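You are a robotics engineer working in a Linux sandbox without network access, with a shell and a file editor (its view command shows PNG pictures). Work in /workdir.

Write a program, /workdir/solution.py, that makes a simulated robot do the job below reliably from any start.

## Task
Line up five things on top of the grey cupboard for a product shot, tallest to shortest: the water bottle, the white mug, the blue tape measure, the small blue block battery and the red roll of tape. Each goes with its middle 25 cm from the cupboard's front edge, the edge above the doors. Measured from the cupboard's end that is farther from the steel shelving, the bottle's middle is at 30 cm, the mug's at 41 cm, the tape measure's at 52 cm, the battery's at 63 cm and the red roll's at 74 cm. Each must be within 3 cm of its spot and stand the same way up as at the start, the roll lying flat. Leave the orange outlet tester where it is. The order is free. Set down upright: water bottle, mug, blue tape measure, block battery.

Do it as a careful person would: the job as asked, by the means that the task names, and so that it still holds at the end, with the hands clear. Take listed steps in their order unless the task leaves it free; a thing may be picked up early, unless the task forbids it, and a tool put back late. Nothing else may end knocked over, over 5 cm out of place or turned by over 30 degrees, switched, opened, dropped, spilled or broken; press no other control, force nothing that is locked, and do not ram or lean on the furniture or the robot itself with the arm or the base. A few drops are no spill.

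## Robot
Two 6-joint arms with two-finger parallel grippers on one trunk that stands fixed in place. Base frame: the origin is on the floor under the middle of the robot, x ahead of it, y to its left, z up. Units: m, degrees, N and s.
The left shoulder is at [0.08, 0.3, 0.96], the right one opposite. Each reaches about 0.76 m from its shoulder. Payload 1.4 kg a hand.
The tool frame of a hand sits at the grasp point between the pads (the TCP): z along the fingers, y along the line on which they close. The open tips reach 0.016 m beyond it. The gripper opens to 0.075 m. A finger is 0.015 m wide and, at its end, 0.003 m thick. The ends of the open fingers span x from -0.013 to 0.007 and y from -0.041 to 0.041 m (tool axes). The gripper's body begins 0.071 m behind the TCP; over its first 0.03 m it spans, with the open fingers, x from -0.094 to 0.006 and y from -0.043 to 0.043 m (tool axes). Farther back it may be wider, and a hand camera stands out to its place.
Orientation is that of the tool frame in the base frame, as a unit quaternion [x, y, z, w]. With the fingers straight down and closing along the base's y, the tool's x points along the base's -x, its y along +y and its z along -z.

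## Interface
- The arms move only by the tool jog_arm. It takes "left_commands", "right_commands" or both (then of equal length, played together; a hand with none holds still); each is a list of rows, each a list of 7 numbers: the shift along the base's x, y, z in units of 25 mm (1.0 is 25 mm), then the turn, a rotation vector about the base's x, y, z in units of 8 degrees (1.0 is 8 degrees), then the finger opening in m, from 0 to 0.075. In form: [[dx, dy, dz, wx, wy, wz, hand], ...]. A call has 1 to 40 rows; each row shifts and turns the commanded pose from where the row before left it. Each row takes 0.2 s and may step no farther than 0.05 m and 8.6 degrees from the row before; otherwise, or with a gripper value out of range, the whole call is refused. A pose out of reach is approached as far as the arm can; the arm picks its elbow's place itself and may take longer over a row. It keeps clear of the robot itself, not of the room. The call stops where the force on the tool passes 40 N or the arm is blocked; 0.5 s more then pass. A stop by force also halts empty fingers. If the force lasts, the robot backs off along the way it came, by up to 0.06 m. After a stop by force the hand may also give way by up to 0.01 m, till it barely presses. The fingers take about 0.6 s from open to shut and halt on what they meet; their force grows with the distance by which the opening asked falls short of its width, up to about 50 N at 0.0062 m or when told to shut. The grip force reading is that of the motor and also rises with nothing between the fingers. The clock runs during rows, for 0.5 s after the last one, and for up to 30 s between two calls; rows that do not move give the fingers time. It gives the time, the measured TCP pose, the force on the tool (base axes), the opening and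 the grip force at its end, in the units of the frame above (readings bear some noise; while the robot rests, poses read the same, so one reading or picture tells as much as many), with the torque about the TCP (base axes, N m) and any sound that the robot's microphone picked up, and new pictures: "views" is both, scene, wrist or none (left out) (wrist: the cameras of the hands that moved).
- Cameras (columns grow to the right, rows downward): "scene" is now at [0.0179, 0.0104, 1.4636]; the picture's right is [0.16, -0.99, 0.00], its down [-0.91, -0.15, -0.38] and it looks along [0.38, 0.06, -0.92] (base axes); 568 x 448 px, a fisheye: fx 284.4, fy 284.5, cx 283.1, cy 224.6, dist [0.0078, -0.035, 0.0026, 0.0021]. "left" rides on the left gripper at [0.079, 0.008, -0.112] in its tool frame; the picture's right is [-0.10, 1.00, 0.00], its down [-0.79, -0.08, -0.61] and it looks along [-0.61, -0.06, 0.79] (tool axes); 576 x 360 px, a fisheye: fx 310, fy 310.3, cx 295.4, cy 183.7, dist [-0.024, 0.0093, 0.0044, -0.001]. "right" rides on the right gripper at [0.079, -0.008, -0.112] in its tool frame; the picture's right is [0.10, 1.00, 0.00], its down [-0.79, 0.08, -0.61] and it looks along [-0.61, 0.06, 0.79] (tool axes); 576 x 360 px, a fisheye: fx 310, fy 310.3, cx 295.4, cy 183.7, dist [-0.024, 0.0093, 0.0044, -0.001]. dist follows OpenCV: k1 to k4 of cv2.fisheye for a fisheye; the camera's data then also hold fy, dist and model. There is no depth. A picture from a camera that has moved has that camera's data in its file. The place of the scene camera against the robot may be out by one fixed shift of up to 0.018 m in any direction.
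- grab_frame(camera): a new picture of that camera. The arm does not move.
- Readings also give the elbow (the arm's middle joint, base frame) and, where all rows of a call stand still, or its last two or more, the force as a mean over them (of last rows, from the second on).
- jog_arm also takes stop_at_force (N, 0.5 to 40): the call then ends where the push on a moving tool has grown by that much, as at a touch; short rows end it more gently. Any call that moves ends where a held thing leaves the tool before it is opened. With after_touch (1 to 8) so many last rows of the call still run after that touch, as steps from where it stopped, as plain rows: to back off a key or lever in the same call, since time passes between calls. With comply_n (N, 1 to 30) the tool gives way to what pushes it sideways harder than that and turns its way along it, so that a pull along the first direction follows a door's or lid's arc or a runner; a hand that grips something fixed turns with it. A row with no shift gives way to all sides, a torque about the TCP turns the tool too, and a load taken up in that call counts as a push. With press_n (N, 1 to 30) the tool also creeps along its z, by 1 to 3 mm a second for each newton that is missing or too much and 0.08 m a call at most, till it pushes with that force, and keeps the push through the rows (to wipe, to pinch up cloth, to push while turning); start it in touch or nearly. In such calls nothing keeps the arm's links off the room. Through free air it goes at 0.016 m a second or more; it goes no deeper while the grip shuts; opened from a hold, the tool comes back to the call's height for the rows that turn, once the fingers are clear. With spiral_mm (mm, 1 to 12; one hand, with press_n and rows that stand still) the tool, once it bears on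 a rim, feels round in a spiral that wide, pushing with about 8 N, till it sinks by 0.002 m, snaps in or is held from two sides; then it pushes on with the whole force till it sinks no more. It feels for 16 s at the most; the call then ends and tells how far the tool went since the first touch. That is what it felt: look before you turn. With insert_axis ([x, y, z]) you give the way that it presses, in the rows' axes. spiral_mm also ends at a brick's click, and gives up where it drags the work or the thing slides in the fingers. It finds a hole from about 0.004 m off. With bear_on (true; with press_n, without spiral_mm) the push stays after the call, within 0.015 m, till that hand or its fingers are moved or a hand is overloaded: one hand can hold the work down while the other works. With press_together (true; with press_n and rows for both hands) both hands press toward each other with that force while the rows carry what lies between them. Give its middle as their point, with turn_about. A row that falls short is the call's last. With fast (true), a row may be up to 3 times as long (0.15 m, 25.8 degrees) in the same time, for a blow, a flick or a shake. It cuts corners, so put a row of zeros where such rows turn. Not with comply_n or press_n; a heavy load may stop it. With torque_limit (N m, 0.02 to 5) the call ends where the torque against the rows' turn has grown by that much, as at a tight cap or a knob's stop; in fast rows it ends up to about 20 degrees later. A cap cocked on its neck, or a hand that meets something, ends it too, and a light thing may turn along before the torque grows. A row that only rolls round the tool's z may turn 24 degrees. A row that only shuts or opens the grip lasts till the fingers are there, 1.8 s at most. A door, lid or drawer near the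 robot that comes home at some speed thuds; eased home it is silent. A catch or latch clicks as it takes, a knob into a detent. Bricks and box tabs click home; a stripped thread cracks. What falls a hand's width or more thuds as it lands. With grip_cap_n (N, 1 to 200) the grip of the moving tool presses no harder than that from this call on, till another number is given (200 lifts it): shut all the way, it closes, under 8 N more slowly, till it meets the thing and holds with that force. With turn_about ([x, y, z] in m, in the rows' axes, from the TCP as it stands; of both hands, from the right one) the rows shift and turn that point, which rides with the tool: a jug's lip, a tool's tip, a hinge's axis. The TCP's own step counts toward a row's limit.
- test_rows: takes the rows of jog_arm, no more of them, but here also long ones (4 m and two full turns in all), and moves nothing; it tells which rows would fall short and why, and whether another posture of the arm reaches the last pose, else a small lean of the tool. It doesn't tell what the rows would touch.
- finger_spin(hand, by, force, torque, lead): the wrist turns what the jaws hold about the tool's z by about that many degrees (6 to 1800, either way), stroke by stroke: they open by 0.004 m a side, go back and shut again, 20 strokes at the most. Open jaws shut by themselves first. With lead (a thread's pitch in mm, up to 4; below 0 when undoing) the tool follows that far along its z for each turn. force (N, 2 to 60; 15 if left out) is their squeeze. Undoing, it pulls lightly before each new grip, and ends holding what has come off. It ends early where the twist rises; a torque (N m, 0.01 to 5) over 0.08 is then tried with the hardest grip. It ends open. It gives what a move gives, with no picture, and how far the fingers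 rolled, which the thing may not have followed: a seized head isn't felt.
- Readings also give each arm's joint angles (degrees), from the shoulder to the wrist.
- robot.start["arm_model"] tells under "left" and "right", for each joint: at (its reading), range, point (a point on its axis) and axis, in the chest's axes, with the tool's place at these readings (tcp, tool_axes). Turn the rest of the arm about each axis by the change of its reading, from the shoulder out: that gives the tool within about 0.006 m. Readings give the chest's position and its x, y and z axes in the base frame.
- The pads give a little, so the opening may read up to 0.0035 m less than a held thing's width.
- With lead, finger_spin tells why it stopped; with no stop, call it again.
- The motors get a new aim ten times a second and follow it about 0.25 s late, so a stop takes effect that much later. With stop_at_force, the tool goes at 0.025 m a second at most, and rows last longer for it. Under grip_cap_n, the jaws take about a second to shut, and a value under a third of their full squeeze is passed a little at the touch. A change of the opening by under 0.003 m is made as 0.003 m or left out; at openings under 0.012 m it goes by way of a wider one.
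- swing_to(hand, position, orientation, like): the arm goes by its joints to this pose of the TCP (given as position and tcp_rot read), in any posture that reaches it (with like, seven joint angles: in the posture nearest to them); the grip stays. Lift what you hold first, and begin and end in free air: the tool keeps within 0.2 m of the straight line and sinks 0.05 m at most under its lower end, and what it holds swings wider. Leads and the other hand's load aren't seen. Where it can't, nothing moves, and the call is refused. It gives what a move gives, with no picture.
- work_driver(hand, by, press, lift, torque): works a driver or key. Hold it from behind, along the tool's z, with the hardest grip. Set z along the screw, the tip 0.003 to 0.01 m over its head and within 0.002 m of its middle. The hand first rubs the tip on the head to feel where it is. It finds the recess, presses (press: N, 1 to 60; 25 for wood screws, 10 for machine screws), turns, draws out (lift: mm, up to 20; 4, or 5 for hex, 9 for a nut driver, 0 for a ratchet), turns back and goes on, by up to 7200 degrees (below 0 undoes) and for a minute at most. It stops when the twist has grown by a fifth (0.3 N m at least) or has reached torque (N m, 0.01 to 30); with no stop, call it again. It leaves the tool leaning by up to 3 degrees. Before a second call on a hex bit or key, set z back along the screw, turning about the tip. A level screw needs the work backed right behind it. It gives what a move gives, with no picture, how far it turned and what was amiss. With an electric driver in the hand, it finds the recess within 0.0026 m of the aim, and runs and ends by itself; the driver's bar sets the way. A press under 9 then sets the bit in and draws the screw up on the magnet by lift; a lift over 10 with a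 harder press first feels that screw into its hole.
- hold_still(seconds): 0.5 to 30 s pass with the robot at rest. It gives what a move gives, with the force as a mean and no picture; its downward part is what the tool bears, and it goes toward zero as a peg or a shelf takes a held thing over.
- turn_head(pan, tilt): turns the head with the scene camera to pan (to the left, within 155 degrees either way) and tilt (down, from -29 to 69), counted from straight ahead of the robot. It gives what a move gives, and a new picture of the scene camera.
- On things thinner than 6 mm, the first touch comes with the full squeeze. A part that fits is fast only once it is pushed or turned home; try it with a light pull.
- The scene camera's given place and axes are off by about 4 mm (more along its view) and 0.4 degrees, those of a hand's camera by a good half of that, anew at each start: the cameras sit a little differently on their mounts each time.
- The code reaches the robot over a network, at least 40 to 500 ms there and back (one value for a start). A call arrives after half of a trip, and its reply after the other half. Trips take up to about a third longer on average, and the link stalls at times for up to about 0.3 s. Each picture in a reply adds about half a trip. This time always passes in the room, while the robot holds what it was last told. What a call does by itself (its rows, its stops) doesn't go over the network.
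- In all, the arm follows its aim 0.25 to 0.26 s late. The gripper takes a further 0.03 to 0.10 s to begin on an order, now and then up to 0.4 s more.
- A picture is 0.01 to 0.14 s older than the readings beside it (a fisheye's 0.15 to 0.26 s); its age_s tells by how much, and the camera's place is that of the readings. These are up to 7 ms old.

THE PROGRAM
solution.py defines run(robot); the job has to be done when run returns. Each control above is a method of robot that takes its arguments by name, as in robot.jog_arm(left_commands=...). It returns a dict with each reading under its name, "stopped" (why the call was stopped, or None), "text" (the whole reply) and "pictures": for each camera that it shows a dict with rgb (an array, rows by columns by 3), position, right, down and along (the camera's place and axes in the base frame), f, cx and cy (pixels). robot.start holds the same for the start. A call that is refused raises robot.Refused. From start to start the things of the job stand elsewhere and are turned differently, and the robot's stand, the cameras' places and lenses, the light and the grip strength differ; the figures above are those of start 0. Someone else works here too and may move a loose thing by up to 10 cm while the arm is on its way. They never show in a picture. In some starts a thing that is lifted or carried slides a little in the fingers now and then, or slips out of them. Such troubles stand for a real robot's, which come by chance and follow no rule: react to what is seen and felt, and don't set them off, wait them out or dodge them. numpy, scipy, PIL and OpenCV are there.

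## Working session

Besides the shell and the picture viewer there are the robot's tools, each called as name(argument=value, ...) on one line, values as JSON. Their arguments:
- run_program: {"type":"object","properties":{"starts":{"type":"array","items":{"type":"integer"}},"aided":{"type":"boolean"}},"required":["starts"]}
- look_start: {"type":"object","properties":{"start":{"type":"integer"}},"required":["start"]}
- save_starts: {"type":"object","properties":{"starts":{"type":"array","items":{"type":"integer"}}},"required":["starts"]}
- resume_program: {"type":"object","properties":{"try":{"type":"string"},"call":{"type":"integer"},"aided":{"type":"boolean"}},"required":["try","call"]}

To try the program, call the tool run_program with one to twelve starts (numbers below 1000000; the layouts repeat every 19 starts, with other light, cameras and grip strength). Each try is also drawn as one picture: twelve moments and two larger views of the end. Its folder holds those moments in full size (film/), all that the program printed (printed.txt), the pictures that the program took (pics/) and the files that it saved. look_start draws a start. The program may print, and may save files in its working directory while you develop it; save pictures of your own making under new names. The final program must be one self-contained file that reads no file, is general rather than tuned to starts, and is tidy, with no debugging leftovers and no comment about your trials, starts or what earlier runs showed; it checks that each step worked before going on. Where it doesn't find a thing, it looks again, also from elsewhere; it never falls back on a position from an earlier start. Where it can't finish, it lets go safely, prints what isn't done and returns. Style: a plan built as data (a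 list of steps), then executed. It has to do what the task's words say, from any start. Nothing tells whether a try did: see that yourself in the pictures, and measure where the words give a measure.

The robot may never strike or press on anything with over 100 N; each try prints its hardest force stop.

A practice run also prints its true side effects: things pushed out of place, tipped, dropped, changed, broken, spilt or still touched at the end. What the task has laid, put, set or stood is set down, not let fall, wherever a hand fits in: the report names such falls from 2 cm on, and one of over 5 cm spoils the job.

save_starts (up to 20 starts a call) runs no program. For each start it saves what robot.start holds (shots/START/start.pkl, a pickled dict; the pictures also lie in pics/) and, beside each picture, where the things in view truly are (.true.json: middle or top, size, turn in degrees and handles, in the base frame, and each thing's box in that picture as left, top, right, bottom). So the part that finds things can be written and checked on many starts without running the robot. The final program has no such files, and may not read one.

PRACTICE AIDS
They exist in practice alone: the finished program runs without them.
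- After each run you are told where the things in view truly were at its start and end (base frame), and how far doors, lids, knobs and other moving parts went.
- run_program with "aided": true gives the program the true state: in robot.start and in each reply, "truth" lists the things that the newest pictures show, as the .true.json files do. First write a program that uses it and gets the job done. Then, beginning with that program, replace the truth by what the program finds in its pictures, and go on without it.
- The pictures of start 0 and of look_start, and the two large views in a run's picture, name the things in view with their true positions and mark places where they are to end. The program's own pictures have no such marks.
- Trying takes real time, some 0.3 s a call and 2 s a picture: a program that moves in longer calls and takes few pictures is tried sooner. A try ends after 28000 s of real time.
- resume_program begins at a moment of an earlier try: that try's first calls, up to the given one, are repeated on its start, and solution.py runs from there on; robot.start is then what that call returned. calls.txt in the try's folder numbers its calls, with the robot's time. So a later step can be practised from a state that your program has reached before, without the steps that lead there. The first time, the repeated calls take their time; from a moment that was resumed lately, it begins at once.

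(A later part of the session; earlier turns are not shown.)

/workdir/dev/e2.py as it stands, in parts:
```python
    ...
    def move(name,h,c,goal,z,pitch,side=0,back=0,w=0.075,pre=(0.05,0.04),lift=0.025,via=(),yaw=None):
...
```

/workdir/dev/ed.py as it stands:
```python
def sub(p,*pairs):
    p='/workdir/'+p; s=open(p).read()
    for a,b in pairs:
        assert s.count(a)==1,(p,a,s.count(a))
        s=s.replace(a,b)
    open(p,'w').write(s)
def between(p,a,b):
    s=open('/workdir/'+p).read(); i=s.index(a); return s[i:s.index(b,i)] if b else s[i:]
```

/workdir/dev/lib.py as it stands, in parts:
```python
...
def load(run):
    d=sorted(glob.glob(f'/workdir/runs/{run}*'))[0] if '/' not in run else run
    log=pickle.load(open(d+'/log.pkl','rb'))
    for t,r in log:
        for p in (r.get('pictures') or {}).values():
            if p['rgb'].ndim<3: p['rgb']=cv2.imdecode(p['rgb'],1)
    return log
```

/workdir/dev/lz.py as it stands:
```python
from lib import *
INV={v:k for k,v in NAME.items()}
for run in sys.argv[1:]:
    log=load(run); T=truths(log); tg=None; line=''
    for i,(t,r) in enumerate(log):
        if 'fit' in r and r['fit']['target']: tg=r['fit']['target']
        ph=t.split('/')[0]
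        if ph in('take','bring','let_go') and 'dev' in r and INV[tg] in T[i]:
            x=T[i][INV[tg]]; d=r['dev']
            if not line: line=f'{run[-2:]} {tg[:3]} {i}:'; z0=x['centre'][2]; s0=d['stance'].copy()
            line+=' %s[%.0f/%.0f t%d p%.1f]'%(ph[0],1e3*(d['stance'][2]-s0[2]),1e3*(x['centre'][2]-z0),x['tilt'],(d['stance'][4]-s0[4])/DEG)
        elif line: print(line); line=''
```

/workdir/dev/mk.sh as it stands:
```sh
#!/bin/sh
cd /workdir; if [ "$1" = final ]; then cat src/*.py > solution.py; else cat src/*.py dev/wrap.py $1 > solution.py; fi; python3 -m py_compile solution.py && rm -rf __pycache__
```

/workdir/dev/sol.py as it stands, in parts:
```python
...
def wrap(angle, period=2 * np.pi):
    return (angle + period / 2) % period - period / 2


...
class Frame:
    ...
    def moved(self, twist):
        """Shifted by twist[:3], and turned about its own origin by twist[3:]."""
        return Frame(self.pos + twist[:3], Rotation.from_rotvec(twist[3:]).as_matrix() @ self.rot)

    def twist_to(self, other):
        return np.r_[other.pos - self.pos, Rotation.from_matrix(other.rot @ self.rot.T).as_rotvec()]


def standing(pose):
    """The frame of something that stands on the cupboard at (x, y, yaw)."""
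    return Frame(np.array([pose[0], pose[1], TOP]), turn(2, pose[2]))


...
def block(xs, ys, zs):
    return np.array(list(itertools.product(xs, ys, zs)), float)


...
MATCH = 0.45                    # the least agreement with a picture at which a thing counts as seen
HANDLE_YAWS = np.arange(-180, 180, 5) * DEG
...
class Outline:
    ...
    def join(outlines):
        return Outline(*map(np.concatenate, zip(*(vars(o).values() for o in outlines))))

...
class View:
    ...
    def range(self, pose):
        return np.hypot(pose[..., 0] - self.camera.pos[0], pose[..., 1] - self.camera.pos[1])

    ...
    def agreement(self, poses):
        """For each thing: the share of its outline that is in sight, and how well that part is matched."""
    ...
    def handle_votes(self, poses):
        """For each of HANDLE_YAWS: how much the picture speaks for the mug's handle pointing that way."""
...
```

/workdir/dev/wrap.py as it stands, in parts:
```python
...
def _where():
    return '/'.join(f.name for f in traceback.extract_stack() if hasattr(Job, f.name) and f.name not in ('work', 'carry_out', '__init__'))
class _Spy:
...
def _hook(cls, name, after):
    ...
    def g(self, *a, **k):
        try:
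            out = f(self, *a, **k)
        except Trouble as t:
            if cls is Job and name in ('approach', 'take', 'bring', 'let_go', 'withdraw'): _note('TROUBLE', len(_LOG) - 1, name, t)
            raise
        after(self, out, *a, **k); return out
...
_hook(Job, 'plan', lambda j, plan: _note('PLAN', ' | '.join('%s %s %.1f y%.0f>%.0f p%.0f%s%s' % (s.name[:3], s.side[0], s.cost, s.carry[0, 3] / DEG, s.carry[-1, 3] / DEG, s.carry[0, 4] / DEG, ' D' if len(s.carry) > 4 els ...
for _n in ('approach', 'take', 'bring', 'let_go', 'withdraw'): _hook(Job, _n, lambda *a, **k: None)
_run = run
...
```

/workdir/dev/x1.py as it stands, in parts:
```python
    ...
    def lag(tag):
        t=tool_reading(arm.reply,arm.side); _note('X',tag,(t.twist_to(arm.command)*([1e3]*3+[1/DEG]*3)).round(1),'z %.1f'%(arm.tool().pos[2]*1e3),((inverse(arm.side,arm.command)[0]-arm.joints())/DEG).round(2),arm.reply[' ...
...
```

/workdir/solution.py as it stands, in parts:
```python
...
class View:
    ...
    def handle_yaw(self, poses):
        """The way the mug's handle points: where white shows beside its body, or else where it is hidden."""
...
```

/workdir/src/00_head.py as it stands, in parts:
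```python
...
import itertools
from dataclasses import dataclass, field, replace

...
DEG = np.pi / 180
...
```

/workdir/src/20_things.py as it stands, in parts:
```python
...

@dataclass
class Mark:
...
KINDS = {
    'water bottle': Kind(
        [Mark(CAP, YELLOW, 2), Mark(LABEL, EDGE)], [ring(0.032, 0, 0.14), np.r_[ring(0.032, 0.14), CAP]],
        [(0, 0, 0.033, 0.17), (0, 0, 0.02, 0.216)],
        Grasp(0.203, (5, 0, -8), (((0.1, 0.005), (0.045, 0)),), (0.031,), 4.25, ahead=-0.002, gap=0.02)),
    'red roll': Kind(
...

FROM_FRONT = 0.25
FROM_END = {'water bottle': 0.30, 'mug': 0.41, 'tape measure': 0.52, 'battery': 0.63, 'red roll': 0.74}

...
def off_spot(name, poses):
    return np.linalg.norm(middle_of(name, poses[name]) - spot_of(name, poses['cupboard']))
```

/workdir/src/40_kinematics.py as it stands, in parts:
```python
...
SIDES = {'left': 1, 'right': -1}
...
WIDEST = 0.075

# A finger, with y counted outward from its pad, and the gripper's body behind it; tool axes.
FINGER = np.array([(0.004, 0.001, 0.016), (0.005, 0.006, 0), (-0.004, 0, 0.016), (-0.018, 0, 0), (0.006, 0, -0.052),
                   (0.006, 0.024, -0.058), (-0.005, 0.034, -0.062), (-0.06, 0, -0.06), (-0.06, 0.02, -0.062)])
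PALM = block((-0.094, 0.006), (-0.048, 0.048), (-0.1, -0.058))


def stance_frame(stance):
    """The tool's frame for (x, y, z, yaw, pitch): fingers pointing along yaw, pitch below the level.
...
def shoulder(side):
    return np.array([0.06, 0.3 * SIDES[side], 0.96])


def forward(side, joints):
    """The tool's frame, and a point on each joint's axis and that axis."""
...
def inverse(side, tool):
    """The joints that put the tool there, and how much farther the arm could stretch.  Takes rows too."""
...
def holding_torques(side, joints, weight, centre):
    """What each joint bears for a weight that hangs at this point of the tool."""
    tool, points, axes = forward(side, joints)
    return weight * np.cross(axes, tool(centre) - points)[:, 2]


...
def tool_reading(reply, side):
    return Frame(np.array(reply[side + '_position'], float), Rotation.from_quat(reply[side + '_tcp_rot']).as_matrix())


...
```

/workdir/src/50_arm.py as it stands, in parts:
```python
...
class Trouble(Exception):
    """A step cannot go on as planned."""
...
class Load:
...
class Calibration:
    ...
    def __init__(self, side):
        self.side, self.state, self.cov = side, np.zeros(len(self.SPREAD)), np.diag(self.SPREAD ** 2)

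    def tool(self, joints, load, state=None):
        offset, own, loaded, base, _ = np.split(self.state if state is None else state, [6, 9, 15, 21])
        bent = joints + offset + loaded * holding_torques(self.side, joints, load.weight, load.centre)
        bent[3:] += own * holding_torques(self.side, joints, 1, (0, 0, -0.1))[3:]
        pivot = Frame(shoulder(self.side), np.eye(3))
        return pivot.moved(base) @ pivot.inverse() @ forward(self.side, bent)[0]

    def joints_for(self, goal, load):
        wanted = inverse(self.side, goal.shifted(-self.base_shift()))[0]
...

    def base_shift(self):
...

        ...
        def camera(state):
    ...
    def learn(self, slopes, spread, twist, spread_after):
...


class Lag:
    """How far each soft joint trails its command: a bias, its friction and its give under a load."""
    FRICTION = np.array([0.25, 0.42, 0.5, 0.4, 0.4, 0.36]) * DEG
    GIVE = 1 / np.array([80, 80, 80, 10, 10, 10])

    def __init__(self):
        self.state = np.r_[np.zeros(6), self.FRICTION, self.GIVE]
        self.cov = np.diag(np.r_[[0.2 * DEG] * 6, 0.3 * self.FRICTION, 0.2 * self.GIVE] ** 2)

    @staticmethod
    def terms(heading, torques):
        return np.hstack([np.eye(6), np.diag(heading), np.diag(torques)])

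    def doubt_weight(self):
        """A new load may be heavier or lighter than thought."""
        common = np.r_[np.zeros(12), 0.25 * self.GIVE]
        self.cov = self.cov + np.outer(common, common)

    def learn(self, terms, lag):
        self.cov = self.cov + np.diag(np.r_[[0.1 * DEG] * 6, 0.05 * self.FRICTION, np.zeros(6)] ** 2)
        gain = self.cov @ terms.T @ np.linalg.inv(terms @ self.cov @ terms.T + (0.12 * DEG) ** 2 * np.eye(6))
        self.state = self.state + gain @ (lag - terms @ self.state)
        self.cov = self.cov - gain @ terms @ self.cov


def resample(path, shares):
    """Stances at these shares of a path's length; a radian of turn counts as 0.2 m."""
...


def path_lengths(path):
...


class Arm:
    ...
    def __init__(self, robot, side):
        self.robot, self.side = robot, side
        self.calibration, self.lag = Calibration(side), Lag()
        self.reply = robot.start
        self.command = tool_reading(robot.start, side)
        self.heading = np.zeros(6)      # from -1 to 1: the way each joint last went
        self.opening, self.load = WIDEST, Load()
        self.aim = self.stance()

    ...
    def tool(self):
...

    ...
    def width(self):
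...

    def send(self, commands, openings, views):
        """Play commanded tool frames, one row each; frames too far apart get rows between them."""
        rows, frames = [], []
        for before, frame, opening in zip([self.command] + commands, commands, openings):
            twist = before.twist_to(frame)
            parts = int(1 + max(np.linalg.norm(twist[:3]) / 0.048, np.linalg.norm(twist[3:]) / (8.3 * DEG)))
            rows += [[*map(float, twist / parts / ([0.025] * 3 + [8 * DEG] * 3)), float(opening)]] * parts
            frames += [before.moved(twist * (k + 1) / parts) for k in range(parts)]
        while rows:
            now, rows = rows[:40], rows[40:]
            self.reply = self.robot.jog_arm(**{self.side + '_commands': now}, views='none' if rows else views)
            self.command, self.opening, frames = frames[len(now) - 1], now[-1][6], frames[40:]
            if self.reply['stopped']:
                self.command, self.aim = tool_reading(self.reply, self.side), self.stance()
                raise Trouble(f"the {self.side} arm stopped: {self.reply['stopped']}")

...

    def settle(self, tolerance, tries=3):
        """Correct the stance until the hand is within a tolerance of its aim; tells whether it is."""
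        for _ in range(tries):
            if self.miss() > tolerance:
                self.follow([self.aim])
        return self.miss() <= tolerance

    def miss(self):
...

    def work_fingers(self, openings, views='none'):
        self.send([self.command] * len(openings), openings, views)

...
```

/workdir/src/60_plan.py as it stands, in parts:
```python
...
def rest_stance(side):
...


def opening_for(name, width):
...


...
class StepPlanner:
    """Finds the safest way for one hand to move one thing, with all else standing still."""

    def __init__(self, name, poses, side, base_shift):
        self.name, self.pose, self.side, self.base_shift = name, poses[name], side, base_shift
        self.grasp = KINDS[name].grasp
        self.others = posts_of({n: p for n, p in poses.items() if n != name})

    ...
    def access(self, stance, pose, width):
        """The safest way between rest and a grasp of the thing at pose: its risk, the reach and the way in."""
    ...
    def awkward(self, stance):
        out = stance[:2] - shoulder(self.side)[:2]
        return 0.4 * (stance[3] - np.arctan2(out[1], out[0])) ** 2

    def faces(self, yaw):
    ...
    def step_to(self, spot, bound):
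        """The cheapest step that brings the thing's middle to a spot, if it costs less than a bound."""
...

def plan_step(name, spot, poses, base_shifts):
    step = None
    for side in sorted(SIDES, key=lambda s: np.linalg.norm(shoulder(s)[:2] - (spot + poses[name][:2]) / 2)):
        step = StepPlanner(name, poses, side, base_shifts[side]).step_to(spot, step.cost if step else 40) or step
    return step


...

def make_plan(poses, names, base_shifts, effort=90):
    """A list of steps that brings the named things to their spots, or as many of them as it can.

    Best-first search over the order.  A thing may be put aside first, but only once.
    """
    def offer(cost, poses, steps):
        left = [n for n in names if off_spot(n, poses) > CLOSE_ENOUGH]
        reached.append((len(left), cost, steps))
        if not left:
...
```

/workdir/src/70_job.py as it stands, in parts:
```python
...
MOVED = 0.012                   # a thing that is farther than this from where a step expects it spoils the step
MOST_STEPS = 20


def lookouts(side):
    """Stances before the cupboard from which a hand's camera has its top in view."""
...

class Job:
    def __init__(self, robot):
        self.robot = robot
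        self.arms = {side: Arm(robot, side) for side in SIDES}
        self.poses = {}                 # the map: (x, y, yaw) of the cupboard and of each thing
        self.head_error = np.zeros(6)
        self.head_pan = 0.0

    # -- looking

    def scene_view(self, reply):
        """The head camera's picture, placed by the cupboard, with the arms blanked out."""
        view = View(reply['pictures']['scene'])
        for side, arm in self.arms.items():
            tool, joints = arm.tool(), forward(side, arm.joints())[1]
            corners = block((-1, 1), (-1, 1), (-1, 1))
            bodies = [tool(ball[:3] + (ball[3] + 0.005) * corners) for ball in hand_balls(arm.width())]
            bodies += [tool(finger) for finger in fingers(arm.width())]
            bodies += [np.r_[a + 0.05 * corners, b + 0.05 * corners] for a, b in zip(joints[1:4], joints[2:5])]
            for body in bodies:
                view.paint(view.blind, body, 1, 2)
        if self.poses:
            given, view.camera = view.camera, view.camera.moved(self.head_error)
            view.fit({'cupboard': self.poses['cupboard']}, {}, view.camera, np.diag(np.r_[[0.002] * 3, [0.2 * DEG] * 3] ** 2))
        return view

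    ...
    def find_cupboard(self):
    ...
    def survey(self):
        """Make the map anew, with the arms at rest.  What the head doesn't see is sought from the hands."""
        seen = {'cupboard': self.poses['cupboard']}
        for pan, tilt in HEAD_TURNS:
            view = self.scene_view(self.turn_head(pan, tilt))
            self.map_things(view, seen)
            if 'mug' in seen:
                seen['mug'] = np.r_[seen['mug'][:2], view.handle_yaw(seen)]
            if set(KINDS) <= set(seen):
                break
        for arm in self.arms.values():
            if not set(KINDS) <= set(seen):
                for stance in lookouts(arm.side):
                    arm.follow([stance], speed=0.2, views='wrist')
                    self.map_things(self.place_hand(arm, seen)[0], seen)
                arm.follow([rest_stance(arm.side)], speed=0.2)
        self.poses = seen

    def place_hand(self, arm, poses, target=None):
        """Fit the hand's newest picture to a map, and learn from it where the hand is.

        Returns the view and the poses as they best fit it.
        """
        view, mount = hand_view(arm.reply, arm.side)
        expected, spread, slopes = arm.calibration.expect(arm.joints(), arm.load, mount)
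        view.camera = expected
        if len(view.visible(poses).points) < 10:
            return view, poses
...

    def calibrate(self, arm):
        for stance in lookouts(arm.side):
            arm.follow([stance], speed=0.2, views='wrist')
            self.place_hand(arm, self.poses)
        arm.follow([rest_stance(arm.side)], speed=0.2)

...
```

```bash
cd /workdir/dev; python3 - <<'E'
from ed import *
A='src/50_arm.py'
sub(A,
("""        self.side, self.state, self.cov = side, np.zeros(len(self.SPREAD)), np.diag(self.SPREAD ** 2)
""","""        self.side, self.cov = side, np.diag(self.SPREAD ** 2)
        self.state = np.r_[np.zeros(9), -0.1 * Lag.GIVE, np.zeros(12)]
"""),
("GIVE = 1 / np.array([80, 80, 80, 10, 10, 10])","GIVE = 1 / np.array([100, 100, 100, 10, 10, 10])"),
("0.3 * self.FRICTION, 0.2 * self.GIVE] ** 2)","0.3 * self.FRICTION, 0.1 * self.GIVE] ** 2)"),
("np.r_[np.zeros(12), 0.25 * self.GIVE]","np.r_[np.zeros(12), 0.1 * self.GIVE]"),
("""        self.opening, self.load = WIDEST, Load()
""","""        self.command_known = True       # a stop resets the command to a pose that no reading tells
        self.opening, self.load = WIDEST, Load()
        self.failed_grips = []
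"""),
(between(A,"    def send(","    def settle("),'''    def send(self, commands, openings, views='none', stride=10.0):
        """Play commanded tool frames, a row each or more, in calls that go no farther than a stride."""
        rows, frames = [], []
        for before, frame, opening in zip([self.command] + commands, commands, openings):
            twist = before.twist_to(frame)
            parts = int(1 + max(np.linalg.norm(twist[:3]) / min(0.048, stride), np.linalg.norm(twist[3:]) / (8.3 * DEG)))
            rows += [[*map(float, twist / parts / ([0.025] * 3 + [8 * DEG] * 3)), float(opening)]] * parts
            frames += [before.moved(twist * (k + 1) / parts) for k in range(parts)]
        while rows:
            gone = np.cumsum(0.025 * np.linalg.norm(np.array(rows[:40])[:, :3], axis=1))
            count = max(1, np.searchsorted(gone, stride))
            self.reply = self.robot.jog_arm(**{self.side + '_commands': rows[:count]}, views='none' if rows[count:] else views)
            self.command, self.opening = frames[count - 1], rows[count - 1][6]
            rows, frames = rows[count:], frames[count:]
            if self.reply['stopped']:
                self.command, self.command_known = tool_reading(self.reply, self.side), False
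                self.load, self.heading = Load(), np.zeros(6)
                self.aim = self.stance()
                raise Trouble(f"the {self.side} arm: {self.reply['stopped']}")

    def follow(self, path, speed=0.08, load=None, opening=None, views='none', free=True):
        """Go smoothly along a path.  A change of load or opening is spread over the move.

        free tells that nothing is touched at the end, so that the lag can be learnt from it.  On a short
        path the command mostly winds up the soft joints; all in one call, that would count as a blocked arm.
        """
        path = np.vstack([self.aim, path])
        length = path_lengths(path)[-1]
        before, self.load = self.load, load or self.load
        count = int(np.ceil(max(3, length / speed / 0.2 + 1, 3 * abs(self.load.weight - before.weight))))
        shares = 0.5 - 0.5 * np.cos(np.pi * np.arange(1, count + 1) / count)
        centre = (self.load if self.load.weight else before).centre
        previous, commands = self.joints(), []
        for share, stance in zip(shares, resample(path, shares)):
            borne = Load(before.weight + share * (self.load.weight - before.weight), centre)
            joints = self.calibration.joints_for(stance_frame(stance), borne)
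            self.heading = np.clip(self.heading + (joints - previous) / (0.12 * DEG), -1, 1)
            terms = self.lag.terms(self.heading, holding_torques(self.side, joints, borne.weight, borne.centre))
            commands.append(forward(self.side, joints + terms @ self.lag.state)[0])
            previous = joints
        openings = self.opening + shares * ((self.opening if opening is None else opening) - self.opening)
        self.aim = path[-1]
        self.send(commands + commands[-1:], np.r_[openings, openings[-1]].clip(0, WIDEST), views,
                  0.017 if length < 0.025 else 10.0)
        if free and self.command_known:
            self.lag.learn(terms, inverse(self.side, self.command)[0] - self.joints())
        elif free:
            self.command, self.command_known = forward(self.side, self.joints() + terms @ self.lag.state)[0], True

'''),
(between(A,"    def work_fingers(",None),'''    def work_fingers(self, openings):
        self.send([self.command] * len(openings), openings)

    def relax(self):
        """Let the command rest where the hand is, so that it presses on nothing."""
        self.load, self.heading = Load(), np.zeros(6)
        self.aim = self.stance()
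        self.send([forward(self.side, self.joints() + self.lag.state[:6])[0]] * 2, [self.opening] * 2, stride=0.017)
'''))
P='src/60_plan.py'
sub(P,
("""    def __init__(self, name, poses, side, base_shift):
        self.name, self.pose, self.side, self.base_shift = name, poses[name], side, base_shift
""","""    def __init__(self, name, poses, arm):
        self.name, self.pose, self.side = name, poses[name], arm.side
        self.base_shift, self.failed_grips = arm.calibration.base_shift(), arm.failed_grips
"""),
("""        out = stance[:2] - shoulder(self.side)[:2]
        return 0.4 * (stance[3] - np.arctan2(out[1], out[0])) ** 2
""","""        \"\"\"What a grasp costs for bending the wrist aside, and for being like one that has failed.\"\"\"
        out = stance[:2] - shoulder(self.side)[:2]
        like = sum(np.exp(-np.sum(((stance - grip) / [0.02, 0.02, 0.02, 0.2, 0.2]) ** 2)) for grip in self.failed_grips)
        return 0.4 * (stance[3] - np.arctan2(out[1], out[0])) ** 2 + like
"""),
("""def plan_step(name, spot, poses, base_shifts):
    step = None
    for side in sorted(SIDES, key=lambda s: np.linalg.norm(shoulder(s)[:2] - (spot + poses[name][:2]) / 2)):
        step = StepPlanner(name, poses, side, base_shifts[side]).step_to(spot, step.cost if step else 40) or step
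""","""def plan_step(name, spot, poses, arms):
    step = None
    for arm in sorted(arms, key=lambda a: np.linalg.norm(shoulder(a.side)[:2] - (spot + poses[name][:2]) / 2)):
        step = StepPlanner(name, poses, arm).step_to(spot, step.cost if step else 40) or step
"""),
("def make_plan(poses, names, base_shifts, effort=90):","def make_plan(poses, names, arms, effort=90):"),
("plan_step(name, spot, poses, base_shifts)\n            if","plan_step(name, spot, poses, arms)\n            if"))
J='src/70_job.py'
sub(J,
("MOST_STEPS = 20\n","MOST_STEPS = 6                  # for any one thing\n"),
("""        self.head_pan = 0.0
""","""        self.head_pan = 0.0
        self.grip = None                # the stance in which the fingers closed on what they hold
        self.steps_spent = dict.fromkeys(FROM_END, 0)
"""),
("            given, view.camera = view.camera, view.camera.moved(self.head_error)\n","            view.camera = view.camera.moved(self.head_error)\n"),
("""            if 'mug' in seen:
                seen['mug'] = np.r_[seen['mug'][:2], view.handle_yaw(seen)]
""",""),
("""        self.poses = seen

""","""        self.poses = seen
        self.check_handle([(view, seen)])

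    def check_handle(self, sightings):
        \"\"\"Turn the mug on the map if these views, each with its poses, clearly show its handle elsewhere.\"\"\"
        if 'mug' in self.poses:
            votes = sum(view.handle_votes(poses) for view, poses in sightings)
            if votes.max() > 0.2 + np.interp(self.poses['mug'][2], HANDLE_YAWS, votes, period=2 * np.pi):
                self.poses['mug'] = np.r_[self.poses['mug'][:2], HANDLE_YAWS[votes.argmax()]]

"""),
(between(J,"    def calibrate(",None),'''    def calibrate(self):
        sightings = []
        for arm in self.arms.values():
            for stance in lookouts(arm.side):
                arm.follow([stance], speed=0.2, views='wrist')
                sightings.append(self.place_hand(arm, self.poses))
            arm.follow([rest_stance(arm.side)], speed=0.2)
        self.check_handle(sightings)

    def sight(self, arm, step):
        """Check from the hand and from the head that all stands as mapped.

        Returns how far the step's stances have to shift to suit the thing.
        """
        view, poses = self.place_hand(arm, self.poses, step.name)
        from_hand = view.agreement(poses)
        share, match = from_hand[step.name]
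        shift = poses[step.name][:2] - step.start[:2]
        if share > 0.15 and match < MATCH or np.linalg.norm(shift) > MOVED:
            raise Trouble(f'the {step.name} is not where it was')
        for name, (share, match) in [*from_hand.items(), *self.scene_view(arm.reply).agreement(self.poses).items()]:
            if name in KINDS and share > 0.7 and match < 0.25:
                raise Trouble(f'the {name} is not where it was')
        self.poses[step.name] = poses[step.name]
        return np.r_[shift, 0, 0, 0]

    # -- handling

    def approach(self, arm, step):
        arm.follow(step.reach[1:], speed=0.2, opening=opening_for(step.name, step.width), views='both')
        shift = self.sight(arm, step)
        arm.follow([step.way_in[1] + shift], speed=0.06, views='both')
        shift = self.sight(arm, step)
        arm.follow(step.way_in[1:] + shift, speed=0.04, views='both')
        arm.aim = step.way_in[-1] + self.sight(arm, step)
        arm.settle(0.003, tries=2)
        if arm.miss() > 0.008:
            raise Trouble(f'the hand did not get to the {step.name}')

    def check_grip(self, arm, step):
        widths = KINDS[step.name].grasp.widths
        if not 0.7 * min(widths) - 0.002 < arm.width() < max(widths) + 0.009:
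            raise Trouble(f'the {step.name} is not in the fingers')

    def take(self, arm, step):
        """Close the fingers, take over the thing's weight, and lift it."""
        grasp = KINDS[step.name].grasp
        arm.work_fingers([*np.linspace(arm.opening, step.width, 6)[1:], 0, 0, 0])
        self.check_grip(arm, step)
        self.grip = arm.aim = arm.stance()
        centre = arm.tool().inverse()(standing(self.poses[step.name])([0, 0, min(grasp.height, 0.1)]))
        arm.follow([arm.aim], load=Load(grasp.weight, centre), free=False)
        arm.lag.doubt_weight()
        arm.follow([self.grip + step.carry[1] - step.carry[0]], speed=0.02)
        arm.settle(0.004)
        self.check_grip(arm, step)

    def bring(self, arm, step):
        arm.follow(step.carry[2:-1] + (self.grip - step.carry[0]) * [0, 0, 1, 0, 1], speed=0.06)
        arm.settle(0.005)
        self.check_grip(arm, step)

    def set_down(self, arm, step):
        """Lower what the hand holds, if anything, until the cupboard bears all of its weight."""
        if self.grip is not None and arm.width() > 0.003:
            down = np.r_[arm.aim[:2], self.grip[2], arm.aim[3:]]
            arm.follow([down], speed=0.02, free=False)
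            arm.follow([down - [0, 0, 0.002, 0, 0]], load=Load(), free=False)
        if arm.opening < step.width:
            arm.relax()

    def let_go(self, arm, step):
        """Open the fingers, and enter the thing on the map where the hand has left it."""
        if self.grip is not None:
            then, now, pose = self.grip[[0, 1, 3]], arm.stance()[[0, 1, 3]], self.poses[step.name]
            place = (standing(now) @ standing(then).inverse() @ standing(pose)).pos
            self.poses[step.name], self.grip = np.r_[place[:2], pose[2] + now[2] - then[2]], None
        wide = opening_for(step.name, max(step.width, arm.width()))
        if arm.opening < step.width + 0.005:
            arm.work_fingers([*np.linspace(min(arm.width(), wide), wide, 5), wide, wide])

    def withdraw(self, arm, step):
        """Take the open hand back to rest from wherever it is."""
        arm.aim = arm.stance()
        if np.linalg.norm(arm.aim[:3] - step.way_out[0, :3]) < 0.02:
            way_out = step.way_out
        else:
            way_out = np.vstack(StepPlanner(step.name, self.poses, arm).access(arm.aim, self.poses[step.name], step.width)[1:])[::-1]
        close = len(way_out) - len(step.reach)
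        arm.follow(way_out[1:close] + (arm.aim - way_out[0]) * [1, 1, 0, 0, 0], speed=0.05)
        arm.follow(way_out[close + 1:], speed=0.2, opening=WIDEST)

    def attempt(self, step, *phases):
        """Go through phases of a step until one of them meets trouble; tells whether none did."""
        try:
            for phase in phases:
                phase(self.arms[step.side], step)
            return True
        except Trouble as trouble:
            print(trouble)
            return False

    def carry_out(self, step):
        """Do one step, and bring the empty hand back to rest come what may; tells whether it went as planned."""
        self.steps_spent[step.name] += 1
        went_well = self.attempt(step, self.approach, self.take, self.bring)
        if not went_well:
            self.arms[step.side].failed_grips.append(step.way_in[-1])
        any(self.attempt(step, self.set_down) for _ in range(3))
        if not any(self.attempt(step, self.let_go, self.withdraw) for _ in range(3)):
            raise Trouble(f'the {step.side} hand cannot get clear')
        return went_well

    # -- the whole job

    def unplaced(self):
        return [n for n in FROM_END if n not in self.poses or off_spot(n, self.poses) > TOLERANCE]

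    def plan(self):
        names = [n for n in FROM_END if n in self.poses and self.steps_spent[n] < MOST_STEPS]
        return make_plan(self.poses, names, self.arms.values())

    def work(self):
        for arm in self.arms.values():
            arm.follow([arm.aim + [-0.04, 0, 0.09, 0, -10 * DEG], rest_stance(arm.side)], speed=0.15)
        self.find_cupboard()
        self.survey()
        self.calibrate()
        self.survey()
        plan = self.plan()
        while plan:
            step = plan.pop(0)
            expected = {**self.poses, step.name: step.end}
            went_well = self.carry_out(step)
            self.survey()
            if not (plan and went_well and set(expected) == set(self.poses) and all(
                    np.linalg.norm(self.poses[n][:2] - expected[n][:2]) < 0.006 for n in expected)):
                plan = self.plan()


def run(robot):
    job = Job(robot)
    try:
        job.work()
    except (Trouble, robot.Refused) as trouble:
        print(trouble)
    left = job.unplaced()
    print('Not done: ' + ', '.join(left) if left else 'All five things stand at their spots.')
'''))
sub('src/20_things.py',("FROM_FRONT = 0.25\n","TOLERANCE = 0.03\nFROM_FRONT = 0.25\n"))
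sub('src/00_head.py',("dataclass, field, replace","dataclass"))
sub('src/40_kinematics.py',("PALM = block((-0.094, 0.006), (-0.048, 0.048), (-0.1, -0.058))\n",""),("# A finger, with y counted outward from its pad, and the gripper's body behind it; tool axes.","# A finger in tool axes, with y counted outward from its pad."))
sub('dev/wrap.py',("('work', 'carry_out', '__init__')","('work', 'carry_out', 'attempt', '__init__')"),("name in ('approach', 'take', 'bring', 'let_go', 'withdraw'): _note","name in ('approach', 'take', 'bring', 'set_down', 'let_go', 'withdraw'): _note"),("for _n in ('approach', 'take', 'bring', 'let_go', 'withdraw')","for _n in ('approach', 'take', 'bring', 'set_down', 'let_go', 'withdraw')"))
sub('dev/lz.py',("('take','bring','let_go')","('take','bring','set_down','let_go')"))
E
grep -n PALM ../src/*; ./mk.sh; python3 rw.py 007_start6 008_start3 007_start2 | sed 's/np.float64//g'
```

```text
water bottle 9 match med 0.71 lowest [((0.58), (0.5), '3', 15), ((0.59), (0.6), '6', 16), ((0.68), (0.5), '2', 16), ((0.7), (0.6), '3', 14)] shift 1.9/4.2 cal 1.1/3.7 yaw 
mug 9 match med 0.80 lowest [((0.69), (0.7), '6', 32), ((0.73), (0.7), '6', 109), ((0.77), (0.5), '2', 29), ((0.79), (0.6), '6', 31)] shift 1.2/3.0 cal 1.2/3.1 yaw 
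tape measure 7 match med 0.81 lowest [((0.73), (0.9), '6', 44), ((0.73), (1.0), '6', 48), ((0.74), (0.8), '2', 43), ((0.81), (0.9), '6', 50)] shift 1.6/2.8 cal 0.8/1.9 yaw [-4. -2. -1.  1.  4.]
battery 6 match med 0.85 lowest [((0.83), (1.0), '6', 63), ((0.85), (1.0), '6', 64), ((0.85), (1.0), '6', 62), ((0.85), (1.0), '2', 57)] shift 1.6/2.6 cal 0.8/1.7 yaw [4. 5. 6. 7. 8.]
red roll 12 match med 0.78 lowest [((0.73), (0.9), '6', 95), ((0.75), (1.0), '2', 71), ((0.75), (1.0), '6', 94), ((0.75), (1.0), '6', 76)] shift 1.2/2.7 cal 0.6/1.8 yaw 
```

run_program(starts=[3,5,7,8,9,10,11,12], aided=true)

```text
start 3: the program ran to its end; ended at 317 s after 133 calls; force stops 0; side effects: none; picture: runs/009_start3/film.png
truly, at the start (base frame, m): water bottle middle [0.528, -0.067, 0.986], turned -42.0 degrees; gear cupboard top top [0.683, -0.2, 0.88], turned -90.0 degrees; mug middle [0.659, -0.108, 0.927], turned 0.0 degrees; tape measure middle [0.609, -0.415, 0.913], turned 0.0 degrees; block battery middle [0.691, -0.462, 0.904], turned 50.0 degrees; insulating tape middle [0.523, -0.201, 0.889], turned -49.0 degrees; outlet tester middle [0.56, 0.184, 0.894], turned 0.0 degrees; right gear cupboard door middle [0.457, -0.449, 0.68], turned to 0.0 degrees (shut 0.0, open 108.0); left gear cupboard door middle [0.457, 0.049, 0.68], turned to 0.0 degrees (shut 0.0, open 108.0); lid middle [0.528, -0.067, 1.09], turned -42.0 degrees
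truly, at the end (base frame, m): water bottle middle [0.717, -0.002, 0.986], turned -45.0 degrees; gear cupboard top top [0.683, -0.2, 0.88], turned -90.0 degrees; mug middle [0.721, -0.115, 0.927], turned 3.0 degrees; tape measure middle [0.722, -0.224, 0.913], turned 17.0 degrees; block battery middle [0.721, -0.334, 0.904], turned 99.0 degrees; insulating tape middle [0.714, -0.445, 0.889], turned -69.0 degrees; right gear cupboard door middle [0.457, -0.449, 0.68], turned to 0.0 degrees (shut 0.0, open 108.0); outlet tester middle [0.56, 0.184, 0.894], turned 0.0 degrees
truly, parts that move: right gear cupboard door turns from 0 (shut) to 108 (open) degrees: 0 at the start, 0 to 0 on the way, 0 at the end; left gear cupboard door turns from 0 (shut) to 108 (open) degrees: 0 at the start, 0 to 0 on the way, 0 at the end
the left arm: stopped in row 3 (left hand): the arm was blocked; the commanded pose is now the measured one
All five things stand at their spots.

start 5: the program ran to its end; ended at 333 s after 151 calls; force stops 0; side effects: none; picture: runs/009_start5/film.png
truly, at the start (base frame, m): water bottle middle [0.658, 0.081, 0.986], turned 76.0 degrees; gear cupboard top top [0.683, -0.2, 0.88], turned -90.0 degrees; mug middle [0.665, -0.189, 0.927], turned 0.0 degrees; tape measure middle [0.665, -0.348, 0.913], turned 0.0 degrees; block battery middle [0.496, -0.425, 0.904], turned 167.0 degrees; insulating tape middle [0.534, -0.261, 0.889], turned -84.0 degrees; outlet tester middle [0.56, 0.184, 0.894], turned 0.0 degrees; right gear cupboard door middle [0.457, -0.449, 0.68], turned to 0.0 degrees (shut 0.0, open 108.0); left gear cupboard door middle [0.457, 0.049, 0.68], turned to 0.0 degrees (shut 0.0, open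 108.0); lid middle [0.658, 0.081, 1.09], turned 76.0 degrees
truly, at the end (base frame, m): water bottle middle [0.719, -0.004, 0.986], turned 57.0 degrees; gear cupboard top top [0.683, -0.2, 0.88], turned -90.0 degrees; mug middle [0.734, -0.107, 0.927], turned 15.0 degrees; tape measure middle [0.714, -0.22, 0.913], turned 40.0 degrees; block battery middle [0.729, -0.333, 0.904], turned -170.0 degrees; insulating tape middle [0.718, -0.441, 0.889], turned -94.0 degrees; right gear cupboard door middle [0.457, -0.449, 0.68], turned to 0.0 degrees (shut 0.0, open 108.0); outlet tester middle [0.56, 0.184, 0.894], turned 0.0 degrees
truly, parts that move: right gear cupboard door turns from 0 (shut) to 108 (open) degrees: 0 at the start, 0 to 0 on the way, 0 at the end; left gear cupboard door turns from 0 (shut) to 108 (open) degrees: 0 at the start, 0 to 0 on the way, 0 at the end
the left arm: stopped in row 4 (left hand): the arm was blocked; the commanded pose is now the measured one
All five things stand at their spots.

start 7: the program ran to its end; ended at 360 s after 150 calls; force stops 0; side effects: none; picture: runs/009_start7/film.png
truly, at the start (base frame, m): water bottle middle [0.627, 0.045, 0.986], turned -40.0 degrees; gear cupboard top top [0.683, -0.2, 0.88], turned -90.0 degrees; mug middle [0.54, -0.159, 0.927], turned 0.0 degrees; tape measure middle [0.607, -0.415, 0.913], turned 0.0 degrees; block battery middle [0.578, -0.475, 0.904], turned -166.0 degrees; insulating tape middle [0.58, -0.25, 0.889], turned 0.0 degrees; outlet tester middle [0.56, 0.184, 0.894], turned 0.0 degrees; right gear cupboard door middle [0.457, -0.449, 0.68], turned to 0.0 degrees (shut 0.0, open 108.0); left gear cupboard door middle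 [0.457, 0.049, 0.68], turned to 0.0 degrees (shut 0.0, open 108.0); lid middle [0.627, 0.045, 1.09], turned -40.0 degrees
truly, at the end (base frame, m): water bottle middle [0.722, 0.004, 0.986], turned -21.0 degrees; gear cupboard top top [0.683, -0.2, 0.88], turned -90.0 degrees; mug middle [0.729, -0.117, 0.927], turned -10.0 degrees; tape measure middle [0.72, -0.222, 0.913], turned 9.0 degrees; block battery middle [0.716, -0.332, 0.904], turned 180.0 degrees; insulating tape middle [0.721, -0.443, 0.889], turned -10.0 degrees; right gear cupboard door middle [0.457, -0.449, 0.68], turned to 0.0 degrees (shut 0.0, open 108.0); outlet tester middle [0.56, 0.184, 0.894], turned 0.0 degrees
truly, parts that move: right gear cupboard door turns from 0 (shut) to 108 (open) degrees: 0 at the start, 0 to 0 on the way, 0 at the end; left gear cupboard door turns from 0 (shut) to 108 (open) degrees: 0 at the start, 0 to 0 on the way, 0 at the end
the left arm: stopped in row 3 (left hand): the arm was blocked; the commanded pose is now the measured one
the left arm: stopped in row 4 (left hand): the arm was blocked; the commanded pose is now the measured one
the left arm: stopped in row 3 (left hand): the arm was blocked; the commanded pose is now the measured one
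All five things stand at their spots.

start 8: the program ran to its end; ended at 315 s after 130 calls; force stops 0; side effects: none; picture: runs/009_start8/film.png
truly, at the start (base frame, m): water bottle middle [0.649, -0.053, 0.986], turned -148.0 degrees; gear cupboard top top [0.683, -0.2, 0.88], turned -90.0 degrees; mug middle [0.526, -0.1, 0.927], turned 0.0 degrees; tape measure middle [0.619, -0.396, 0.913], turned 0.0 degrees; block battery middle [0.537, -0.455, 0.904], turned -26.0 degrees; insulating tape middle [0.597, -0.258, 0.889], turned 10.0 degrees; outlet tester middle [0.56, 0.184, 0.894], turned 0.0 degrees; right gear cupboard door middle [0.457, -0.449, 0.68], turned to 0.0 degrees (shut 0.0, open 108.0); left gear cupboard door middle [0.457, 0.049, 0.68], turned to 0.0 degrees (shut 0.0, open 108.0); lid middle [0.649, -0.053, 1.09], turned -148.0 degrees
truly, at the end (base frame, m): water bottle middle [0.719, -0.005, 0.986], turned -147.0 degrees; gear cupboard top top [0.683, -0.2, 0.88], turned -90.0 degrees; mug middle [0.723, -0.109, 0.927], turned 5.0 degrees; tape measure middle [0.713, -0.218, 0.913], turned -13.0 degrees; block battery middle [0.72, -0.33, 0.904], turned 9.0 degrees; insulating tape middle [0.714, -0.439, 0.889], turned 0.0 degrees; right gear cupboard door middle [0.457, -0.449, 0.68], turned to 0.0 degrees (shut 0.0, open 108.0); outlet tester middle [0.56, 0.184, 0.894], turned 0.0 degrees
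truly, parts that move: right gear cupboard door turns from 0 (shut) to 108 (open) degrees: 0 at the start, 0 to 0 on the way, 0 at the end; left gear cupboard door turns from 0 (shut) to 108 (open) degrees: 0 at the start, 0 to 0 on the way, 0 at the end
the left arm: stopped in row 2 (left hand): the arm was blocked; the commanded pose is now the measured one
the left arm: stopped in row 3 (left hand): the arm was blocked; the commanded pose is now the measured one
All five things stand at their spots.

start 9: the program ran to its end; ended at 279 s after 123 calls; force stops 0; side effects: none; picture: runs/009_start9/film.png
truly, at the start (base frame, m): water bottle middle [0.513, -0.095, 0.986], turned 140.0 degrees; gear cupboard top top [0.683, -0.2, 0.88], turned -90.0 degrees; mug middle [0.63, -0.128, 0.927], turned 0.0 degrees; tape measure middle [0.539, -0.434, 0.913], turned 0.0 degrees; block battery middle [0.482, -0.487, 0.904], turned 108.0 degrees; insulating tape middle [0.63, -0.244, 0.889], turned -10.0 degrees; outlet tester middle [0.56, 0.184, 0.894], turned 0.0 degrees; right gear cupboard door middle [0.457, -0.449, 0.68], turned to 0.0 degrees (shut 0.0, open 108.0); lid middle [0.513, -0.095, 1.09], turned 140.0 degrees; left gear cupboard door middle [0.457, 0.049, 0.68], turned to 0.0 degrees (shut 0.0, open 108.0)
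truly, at the end (base frame, m): water bottle middle [0.718, -0.003, 0.986], turned 149.0 degrees; gear cupboard top top [0.683, -0.2, 0.88], turned -90.0 degrees; mug middle [0.719, -0.112, 0.927], turned 8.0 degrees; tape measure middle [0.712, -0.217, 0.913], turned 10.0 degrees; block battery middle [0.723, -0.332, 0.904], turned 80.0 degrees; insulating tape middle [0.71, -0.44, 0.889], turned -30.0 degrees; right gear cupboard door middle [0.457, -0.449, 0.68], turned to 0.0 degrees (shut 0.0, open 108.0); outlet tester middle [0.56, 0.184, 0.894], turned 0.0 degrees
truly, parts that move: right gear cupboard door turns from 0 (shut) to 108 (open) degrees: 0 at the start, 0 to 0 on the way, 0 at the end; left gear cupboard door turns from 0 (shut) to 108 (open) degrees: 0 at the start, 0 to 0 on the way, 0 at the end
All five things stand at their spots.

start 10: the program ran to its end; ended at 272 s after 121 calls; force stops 0; side effects: none; picture: runs/009_start10/film.png
truly, at the start (base frame, m): water bottle middle [0.66, 0.068, 0.986], turned 19.0 degrees; gear cupboard top top [0.683, -0.2, 0.88], turned -90.0 degrees; mug middle [0.661, -0.107, 0.927], turned 0.0 degrees; tape measure middle [0.599, -0.307, 0.913], turned 0.0 degrees; block battery middle [0.677, -0.467, 0.904], turned -130.0 degrees; insulating tape middle [0.554, -0.237, 0.889], turned -109.0 degrees; outlet tester middle [0.56, 0.184, 0.894], turned 0.0 degrees; right gear cupboard door middle [0.457, -0.449, 0.68], turned to 0.0 degrees (shut 0.0, open 108.0); left gear cupboard door middle [0.457, 0.049, 0.68], turned to 0.0 degrees (shut 0.0, open 108.0); lid middle [0.66, 0.068, 1.09], turned 19.0 degrees
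truly, at the end (base frame, m): water bottle middle [0.718, 0.001, 0.986], turned 20.0 degrees; gear cupboard top top [0.683, -0.2, 0.88], turned -90.0 degrees; mug middle [0.727, -0.113, 0.927], turned 8.0 degrees; tape measure middle [0.711, -0.222, 0.913], turned 9.0 degrees; block battery middle [0.725, -0.332, 0.904], turned -89.0 degrees; insulating tape middle [0.712, -0.442, 0.889], turned -128.0 degrees; right gear cupboard door middle [0.457, -0.449, 0.68], turned to 0.0 degrees (shut 0.0, open 108.0); outlet tester middle [0.56, 0.184, 0.894], turned 0.0 degrees
truly, parts that move: right gear cupboard door turns from 0 (shut) to 108 (open) degrees: 0 at the start, 0 to 0 on the way, 0 at the end; left gear cupboard door turns from 0 (shut) to 108 (open) degrees: 0 at the start, 0 to 0 on the way, 0 at the end
the left arm: stopped in row 4 (left hand): the arm was blocked; the commanded pose is now the measured one
the red roll is not where it was
All five things stand at their spots.

start 11: the program ran to its end; ended at 263 s after 115 calls; force stops 0; side effects: none; picture: runs/009_start11/film.png
truly, at the start (base frame, m): water bottle middle [0.648, 0.003, 0.986], turned -93.0 degrees; gear cupboard top top [0.683, -0.2, 0.88], turned -90.0 degrees; mug middle [0.521, -0.083, 0.927], turned 0.0 degrees; tape measure middle [0.609, -0.356, 0.913], turned 0.0 degrees; block battery middle [0.538, -0.412, 0.904], turned 150.0 degrees; insulating tape middle [0.513, -0.226, 0.889], turned -158.0 degrees; outlet tester middle [0.56, 0.184, 0.894], turned 0.0 degrees; right gear cupboard door middle [0.457, -0.449, 0.68], turned to 0.0 degrees (shut 0.0, open 108.0); left gear cupboard door middle [0.457, 0.049, 0.68], turned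 to 0.0 degrees (shut 0.0, open 108.0); lid middle [0.648, 0.003, 1.09], turned -93.0 degrees
truly, at the end (base frame, m): water bottle middle [0.726, -0.001, 0.986], turned -83.0 degrees; gear cupboard top top [0.683, -0.2, 0.88], turned -90.0 degrees; mug middle [0.729, -0.116, 0.927], turned -17.0 degrees; tape measure middle [0.718, -0.222, 0.913], turned 19.0 degrees; block battery middle [0.717, -0.328, 0.904], turned -180.0 degrees; insulating tape middle [0.719, -0.438, 0.889], turned -168.0 degrees; right gear cupboard door middle [0.457, -0.449, 0.68], turned to 0.0 degrees (shut 0.0, open 108.0); outlet tester middle [0.56, 0.184, 0.894], turned 0.0 degrees
truly, parts that move: right gear cupboard door turns from 0 (shut) to 108 (open) degrees: 0 at the start, 0 to 0 on the way, 0 at the end; left gear cupboard door turns from 0 (shut) to 108 (open) degrees: 0 at the start, 0 to 0 on the way, 0 at the end
All five things stand at their spots.

start 12: the program ran to its end; ended at 301 s after 138 calls; force stops 0; side effects: none; picture: runs/009_start12/film.png
truly, at the start (base frame, m): water bottle middle [0.578, 0.015, 0.986], turned -62.0 degrees; gear cupboard top top [0.683, -0.15, 0.88], turned -90.0 degrees; mug middle [0.572, -0.086, 0.927], turned 0.0 degrees; tape measure middle [0.65, -0.331, 0.913], turned 0.0 degrees; block battery middle [0.541, -0.475, 0.904], turned 49.0 degrees; insulating tape middle [0.539, -0.194, 0.889], turned -26.0 degrees; outlet tester middle [0.56, 0.234, 0.894], turned 0.0 degrees; right gear cupboard door middle [0.457, -0.399, 0.68], turned to 0.0 degrees (shut 0.0, open 108.0); left gear cupboard door middle [0.457, 0.099, 0.68], turned to 0.0 degrees (shut 0.0, open 108.0);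 lid middle [0.578, 0.015, 1.09], turned -62.0 degrees
truly, at the end (base frame, m): water bottle middle [0.728, 0.045, 0.986], turned -48.0 degrees; gear cupboard top top [0.683, -0.15, 0.88], turned -90.0 degrees; mug middle [0.728, -0.068, 0.927], turned -28.0 degrees; tape measure middle [0.72, -0.172, 0.913], turned 29.0 degrees; block battery middle [0.72, -0.28, 0.904], turned 100.0 degrees; insulating tape middle [0.726, -0.393, 0.889], turned -37.0 degrees; outlet tester middle [0.56, 0.234, 0.894], turned 0.0 degrees; right gear cupboard door middle [0.457, -0.399, 0.68], turned to 0.0 degrees (shut 0.0, open 108.0)
truly, parts that move: right gear cupboard door turns from 0 (shut) to 108 (open) degrees: 0 at the start, 0 to 0 on the way, 0 at the end; left gear cupboard door turns from 0 (shut) to 108 (open) degrees: 0 at the start, 0 to 0 on the way, 0 at the end
the right arm: stopped in row 7 (right hand): the held thing left the tool; the commanded pose is now the measured one
All five things stand at their spots.
```

```bash
cd /workdir/dev; cat > bl.py <<'E'
from lib import *
for run in sys.argv[1:]:
    log=load(run); cmd={s:tool_reading(log[0][1],s) for s in SIDES}; prev=log[0][1]; out=[]; stops=[i for i,(t,r) in enumerate(log) if r.get('stopped')]
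    for i,(t,r) in enumerate(log):
        for s in SIDES:
            rows=r.get('args',{}).get(s+'_commands')
            if rows:
                c=cmd[s]
                for row in rows: c=c.moved(np.array(row[:6])*([.025]*3+[8*DEG]*3))
                m=tool_reading(r,s); tw=m.twist_to(c); mv=tool_reading(prev,s).twist_to(m); cm=cmd[s].twist_to(c)
                if stops and stops[0]-2<=i<=stops[0] or not stops and np.linalg.norm(tw[:3])>.055: print(run[9:],i,t[:8],len(rows),'lag %.0f %.1f'%(1e3*np.linalg.norm(tw[:3]),np.linalg.norm(tw[3:])/DEG),'moved %.0f cmd %.0f %.1f'%(1e3*np.linalg.norm(mv[:3]),1e3*np.linalg.norm(cm[:3]),np.linalg.norm(cm[3:])/DEG),'dt %.1f'%(r['clock']-prev['clock']),'F',r[s+'_ft_force'],'STOP' if r['stopped'] else '')
                cmd[s]=m if r['stopped'] else c
        prev=r
E
python3 bl.py 009_start3 009_start5 009_start7 009_start8 009_start9 009_start10 009_start11; grep -h -E "STOP|TROUBLE" ../runs/009_start*/notes.txt | grep TROUBLE | cut -c1-100
```

```text
3 19 take 2 lag 24 4.4 moved 1 cmd 14 2.5 dt 1.2 F [-2.7, 2.0, 0.1] 
3 20 take 2 lag 37 6.5 moved 1 cmd 14 2.4 dt 1.1 F [-0.5, 1.5, -2.3] 
3 21 take 3 lag 55 9.4 moved 2 cmd 16 2.7 dt 1.8 F [0.0, -0.7, -0.5] STOP
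5 25 take 2 lag 60 9.1 moved 1 cmd 1 0.0 dt 1.1 F [-2.3, 0.6, -6.8] 
5 26 take 4 lag 67 10.0 moved 2 cmd 5 0.4 dt 1.5 F [-1.6, 0.6, -6.6] 
5 27 take 4 lag 85 13.4 moved 12 cmd 7 1.4 dt 2.0 F [-1.3, 0.5, -1.0] STOP
7 20 take 2 lag 39 6.9 moved 1 cmd 15 2.4 dt 1.1 F [-5.7, 2.4, -4.8] 
7 21 take 3 lag 54 9.5 moved 1 cmd 17 2.7 dt 1.3 F [-2.7, 1.1, -5.4] 
7 22 take 3 lag 61 10.6 moved 3 cmd 4 0.6 dt 1.8 F [-0.2, 0.3, -1.0] STOP
8 19 take 2 lag 18 3.5 moved 1 cmd 15 2.5 dt 1.1 F [-1.1, 0.2, 0.0] 
8 20 take 2 lag 33 5.9 moved 1 cmd 16 2.6 dt 1.1 F [-0.8, 0.6, -1.3] 
8 21 take 2 lag 50 8.2 moved 2 cmd 15 2.3 dt 1.6 F [0.5, -0.1, -0.9] STOP
9 24 take 5 lag 66 9.9 moved 4 cmd 15 1.1 dt 1.6 F [-1.4, 0.5, -7.0] 
9 25 take 2 lag 65 9.9 moved 2 cmd 1 0.0 dt 1.1 F [-0.4, 1.1, -7.3] 
9 26 take 4 lag 69 10.3 moved 7 cmd 10 1.1 dt 1.4 F [2.0, -0.5, -6.3] 
9 27 take 4 lag 68 10.4 moved 5 cmd 5 1.1 dt 1.5 F [0.7, -0.1, -6.3] 
9 30 set_down 4 lag 66 10.5 moved 17 cmd 3 1.2 dt 1.4 F [5.0, -2.8, -2.1] 
9 31 set_down 3 lag 61 10.0 moved 1 cmd 4 0.0 dt 1.2 F [5.2, -2.3, -1.4] 
10 28 bring 10 lag 53 8.5 moved 90 cmd 92 1.0 dt 2.6 F [-15.7, 7.6, -8.7] 
10 29 bring 4 lag 50 8.4 moved 6 cmd 8 0.6 dt 1.4 F [-7.7, 4.8, -5.5] 
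10 30 bring 4 lag 82 12.1 moved 24 cmd 9 0.9 dt 1.9 F [-1.0, 0.8, -1.6] STOP
11 22 take 3 lag 55 9.3 moved 1 cmd 17 2.6 dt 1.3 F [1.5, -0.4, -2.5] 
11 23 take 3 lag 57 9.4 moved 2 cmd 4 0.6 dt 1.2 F [-1.3, 0.5, -3.8] 
11 24 take 4 lag 62 9.2 moved 5 cmd 10 0.9 dt 1.5 F [-5.2, 2.5, -6.5] 
11 25 take 3 lag 61 9.2 moved 5 cmd 4 0.0 dt 1.2 F [1.6, -1.2, -4.8] 
11 26 take 4 lag 66 9.7 moved 1 cmd 5 0.5 dt 1.4 F [-2.2, 1.2, -7.0] 
11 27 take 4 lag 71 10.6 moved 2 cmd 7 1.3 dt 1.5 F [-1.0, 0.6, -4.9] 
11 30 set_down 1 lag 55 8.8 moved 11 cmd 8 0.3 dt 1.1 F [-16.1, 8.0, -8.2] 
11 31 set_down 2 lag 69 9.7 moved 7 cmd 8 1.2 dt 1.0 F [16.0, -7.6, 0.2] 
11 32 set_down 4 lag 62 8.9 moved 1 cmd 8 0.0 dt 1.5 F [9.9, -4.4, -0.8] 
TROUBLE 30 bring the left arm: stopped in row 4 (left hand): the arm was blocked; the commanded pose
TROUBLE 101 approach the red roll is not where it was
TROUBLE 52 bring the right arm: stopped in row 7 (right hand): the held thing left the tool; the com
TROUBLE 21 take the left arm: stopped in row 3 (left hand): the arm was blocked; the commanded pose 
TROUBLE 27 take the left arm: stopped in row 4 (left hand): the arm was blocked; the commanded pose 
TROUBLE 22 take the left arm: stopped in row 3 (left hand): the arm was blocked; the commanded pose 
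TROUBLE 41 take the left arm: stopped in row 4 (left hand): the arm was blocked; the commanded pose 
TROUBLE 61 set_down the left arm: stopped in row 3 (left hand): the arm was blocked; the commanded p
TROUBLE 21 take the left arm: stopped in row 2 (left hand): the arm was blocked; the commanded pose 
TROUBLE 42 set_down the left arm: stopped in row 3 (left hand): the arm was blocked; the commanded p
```

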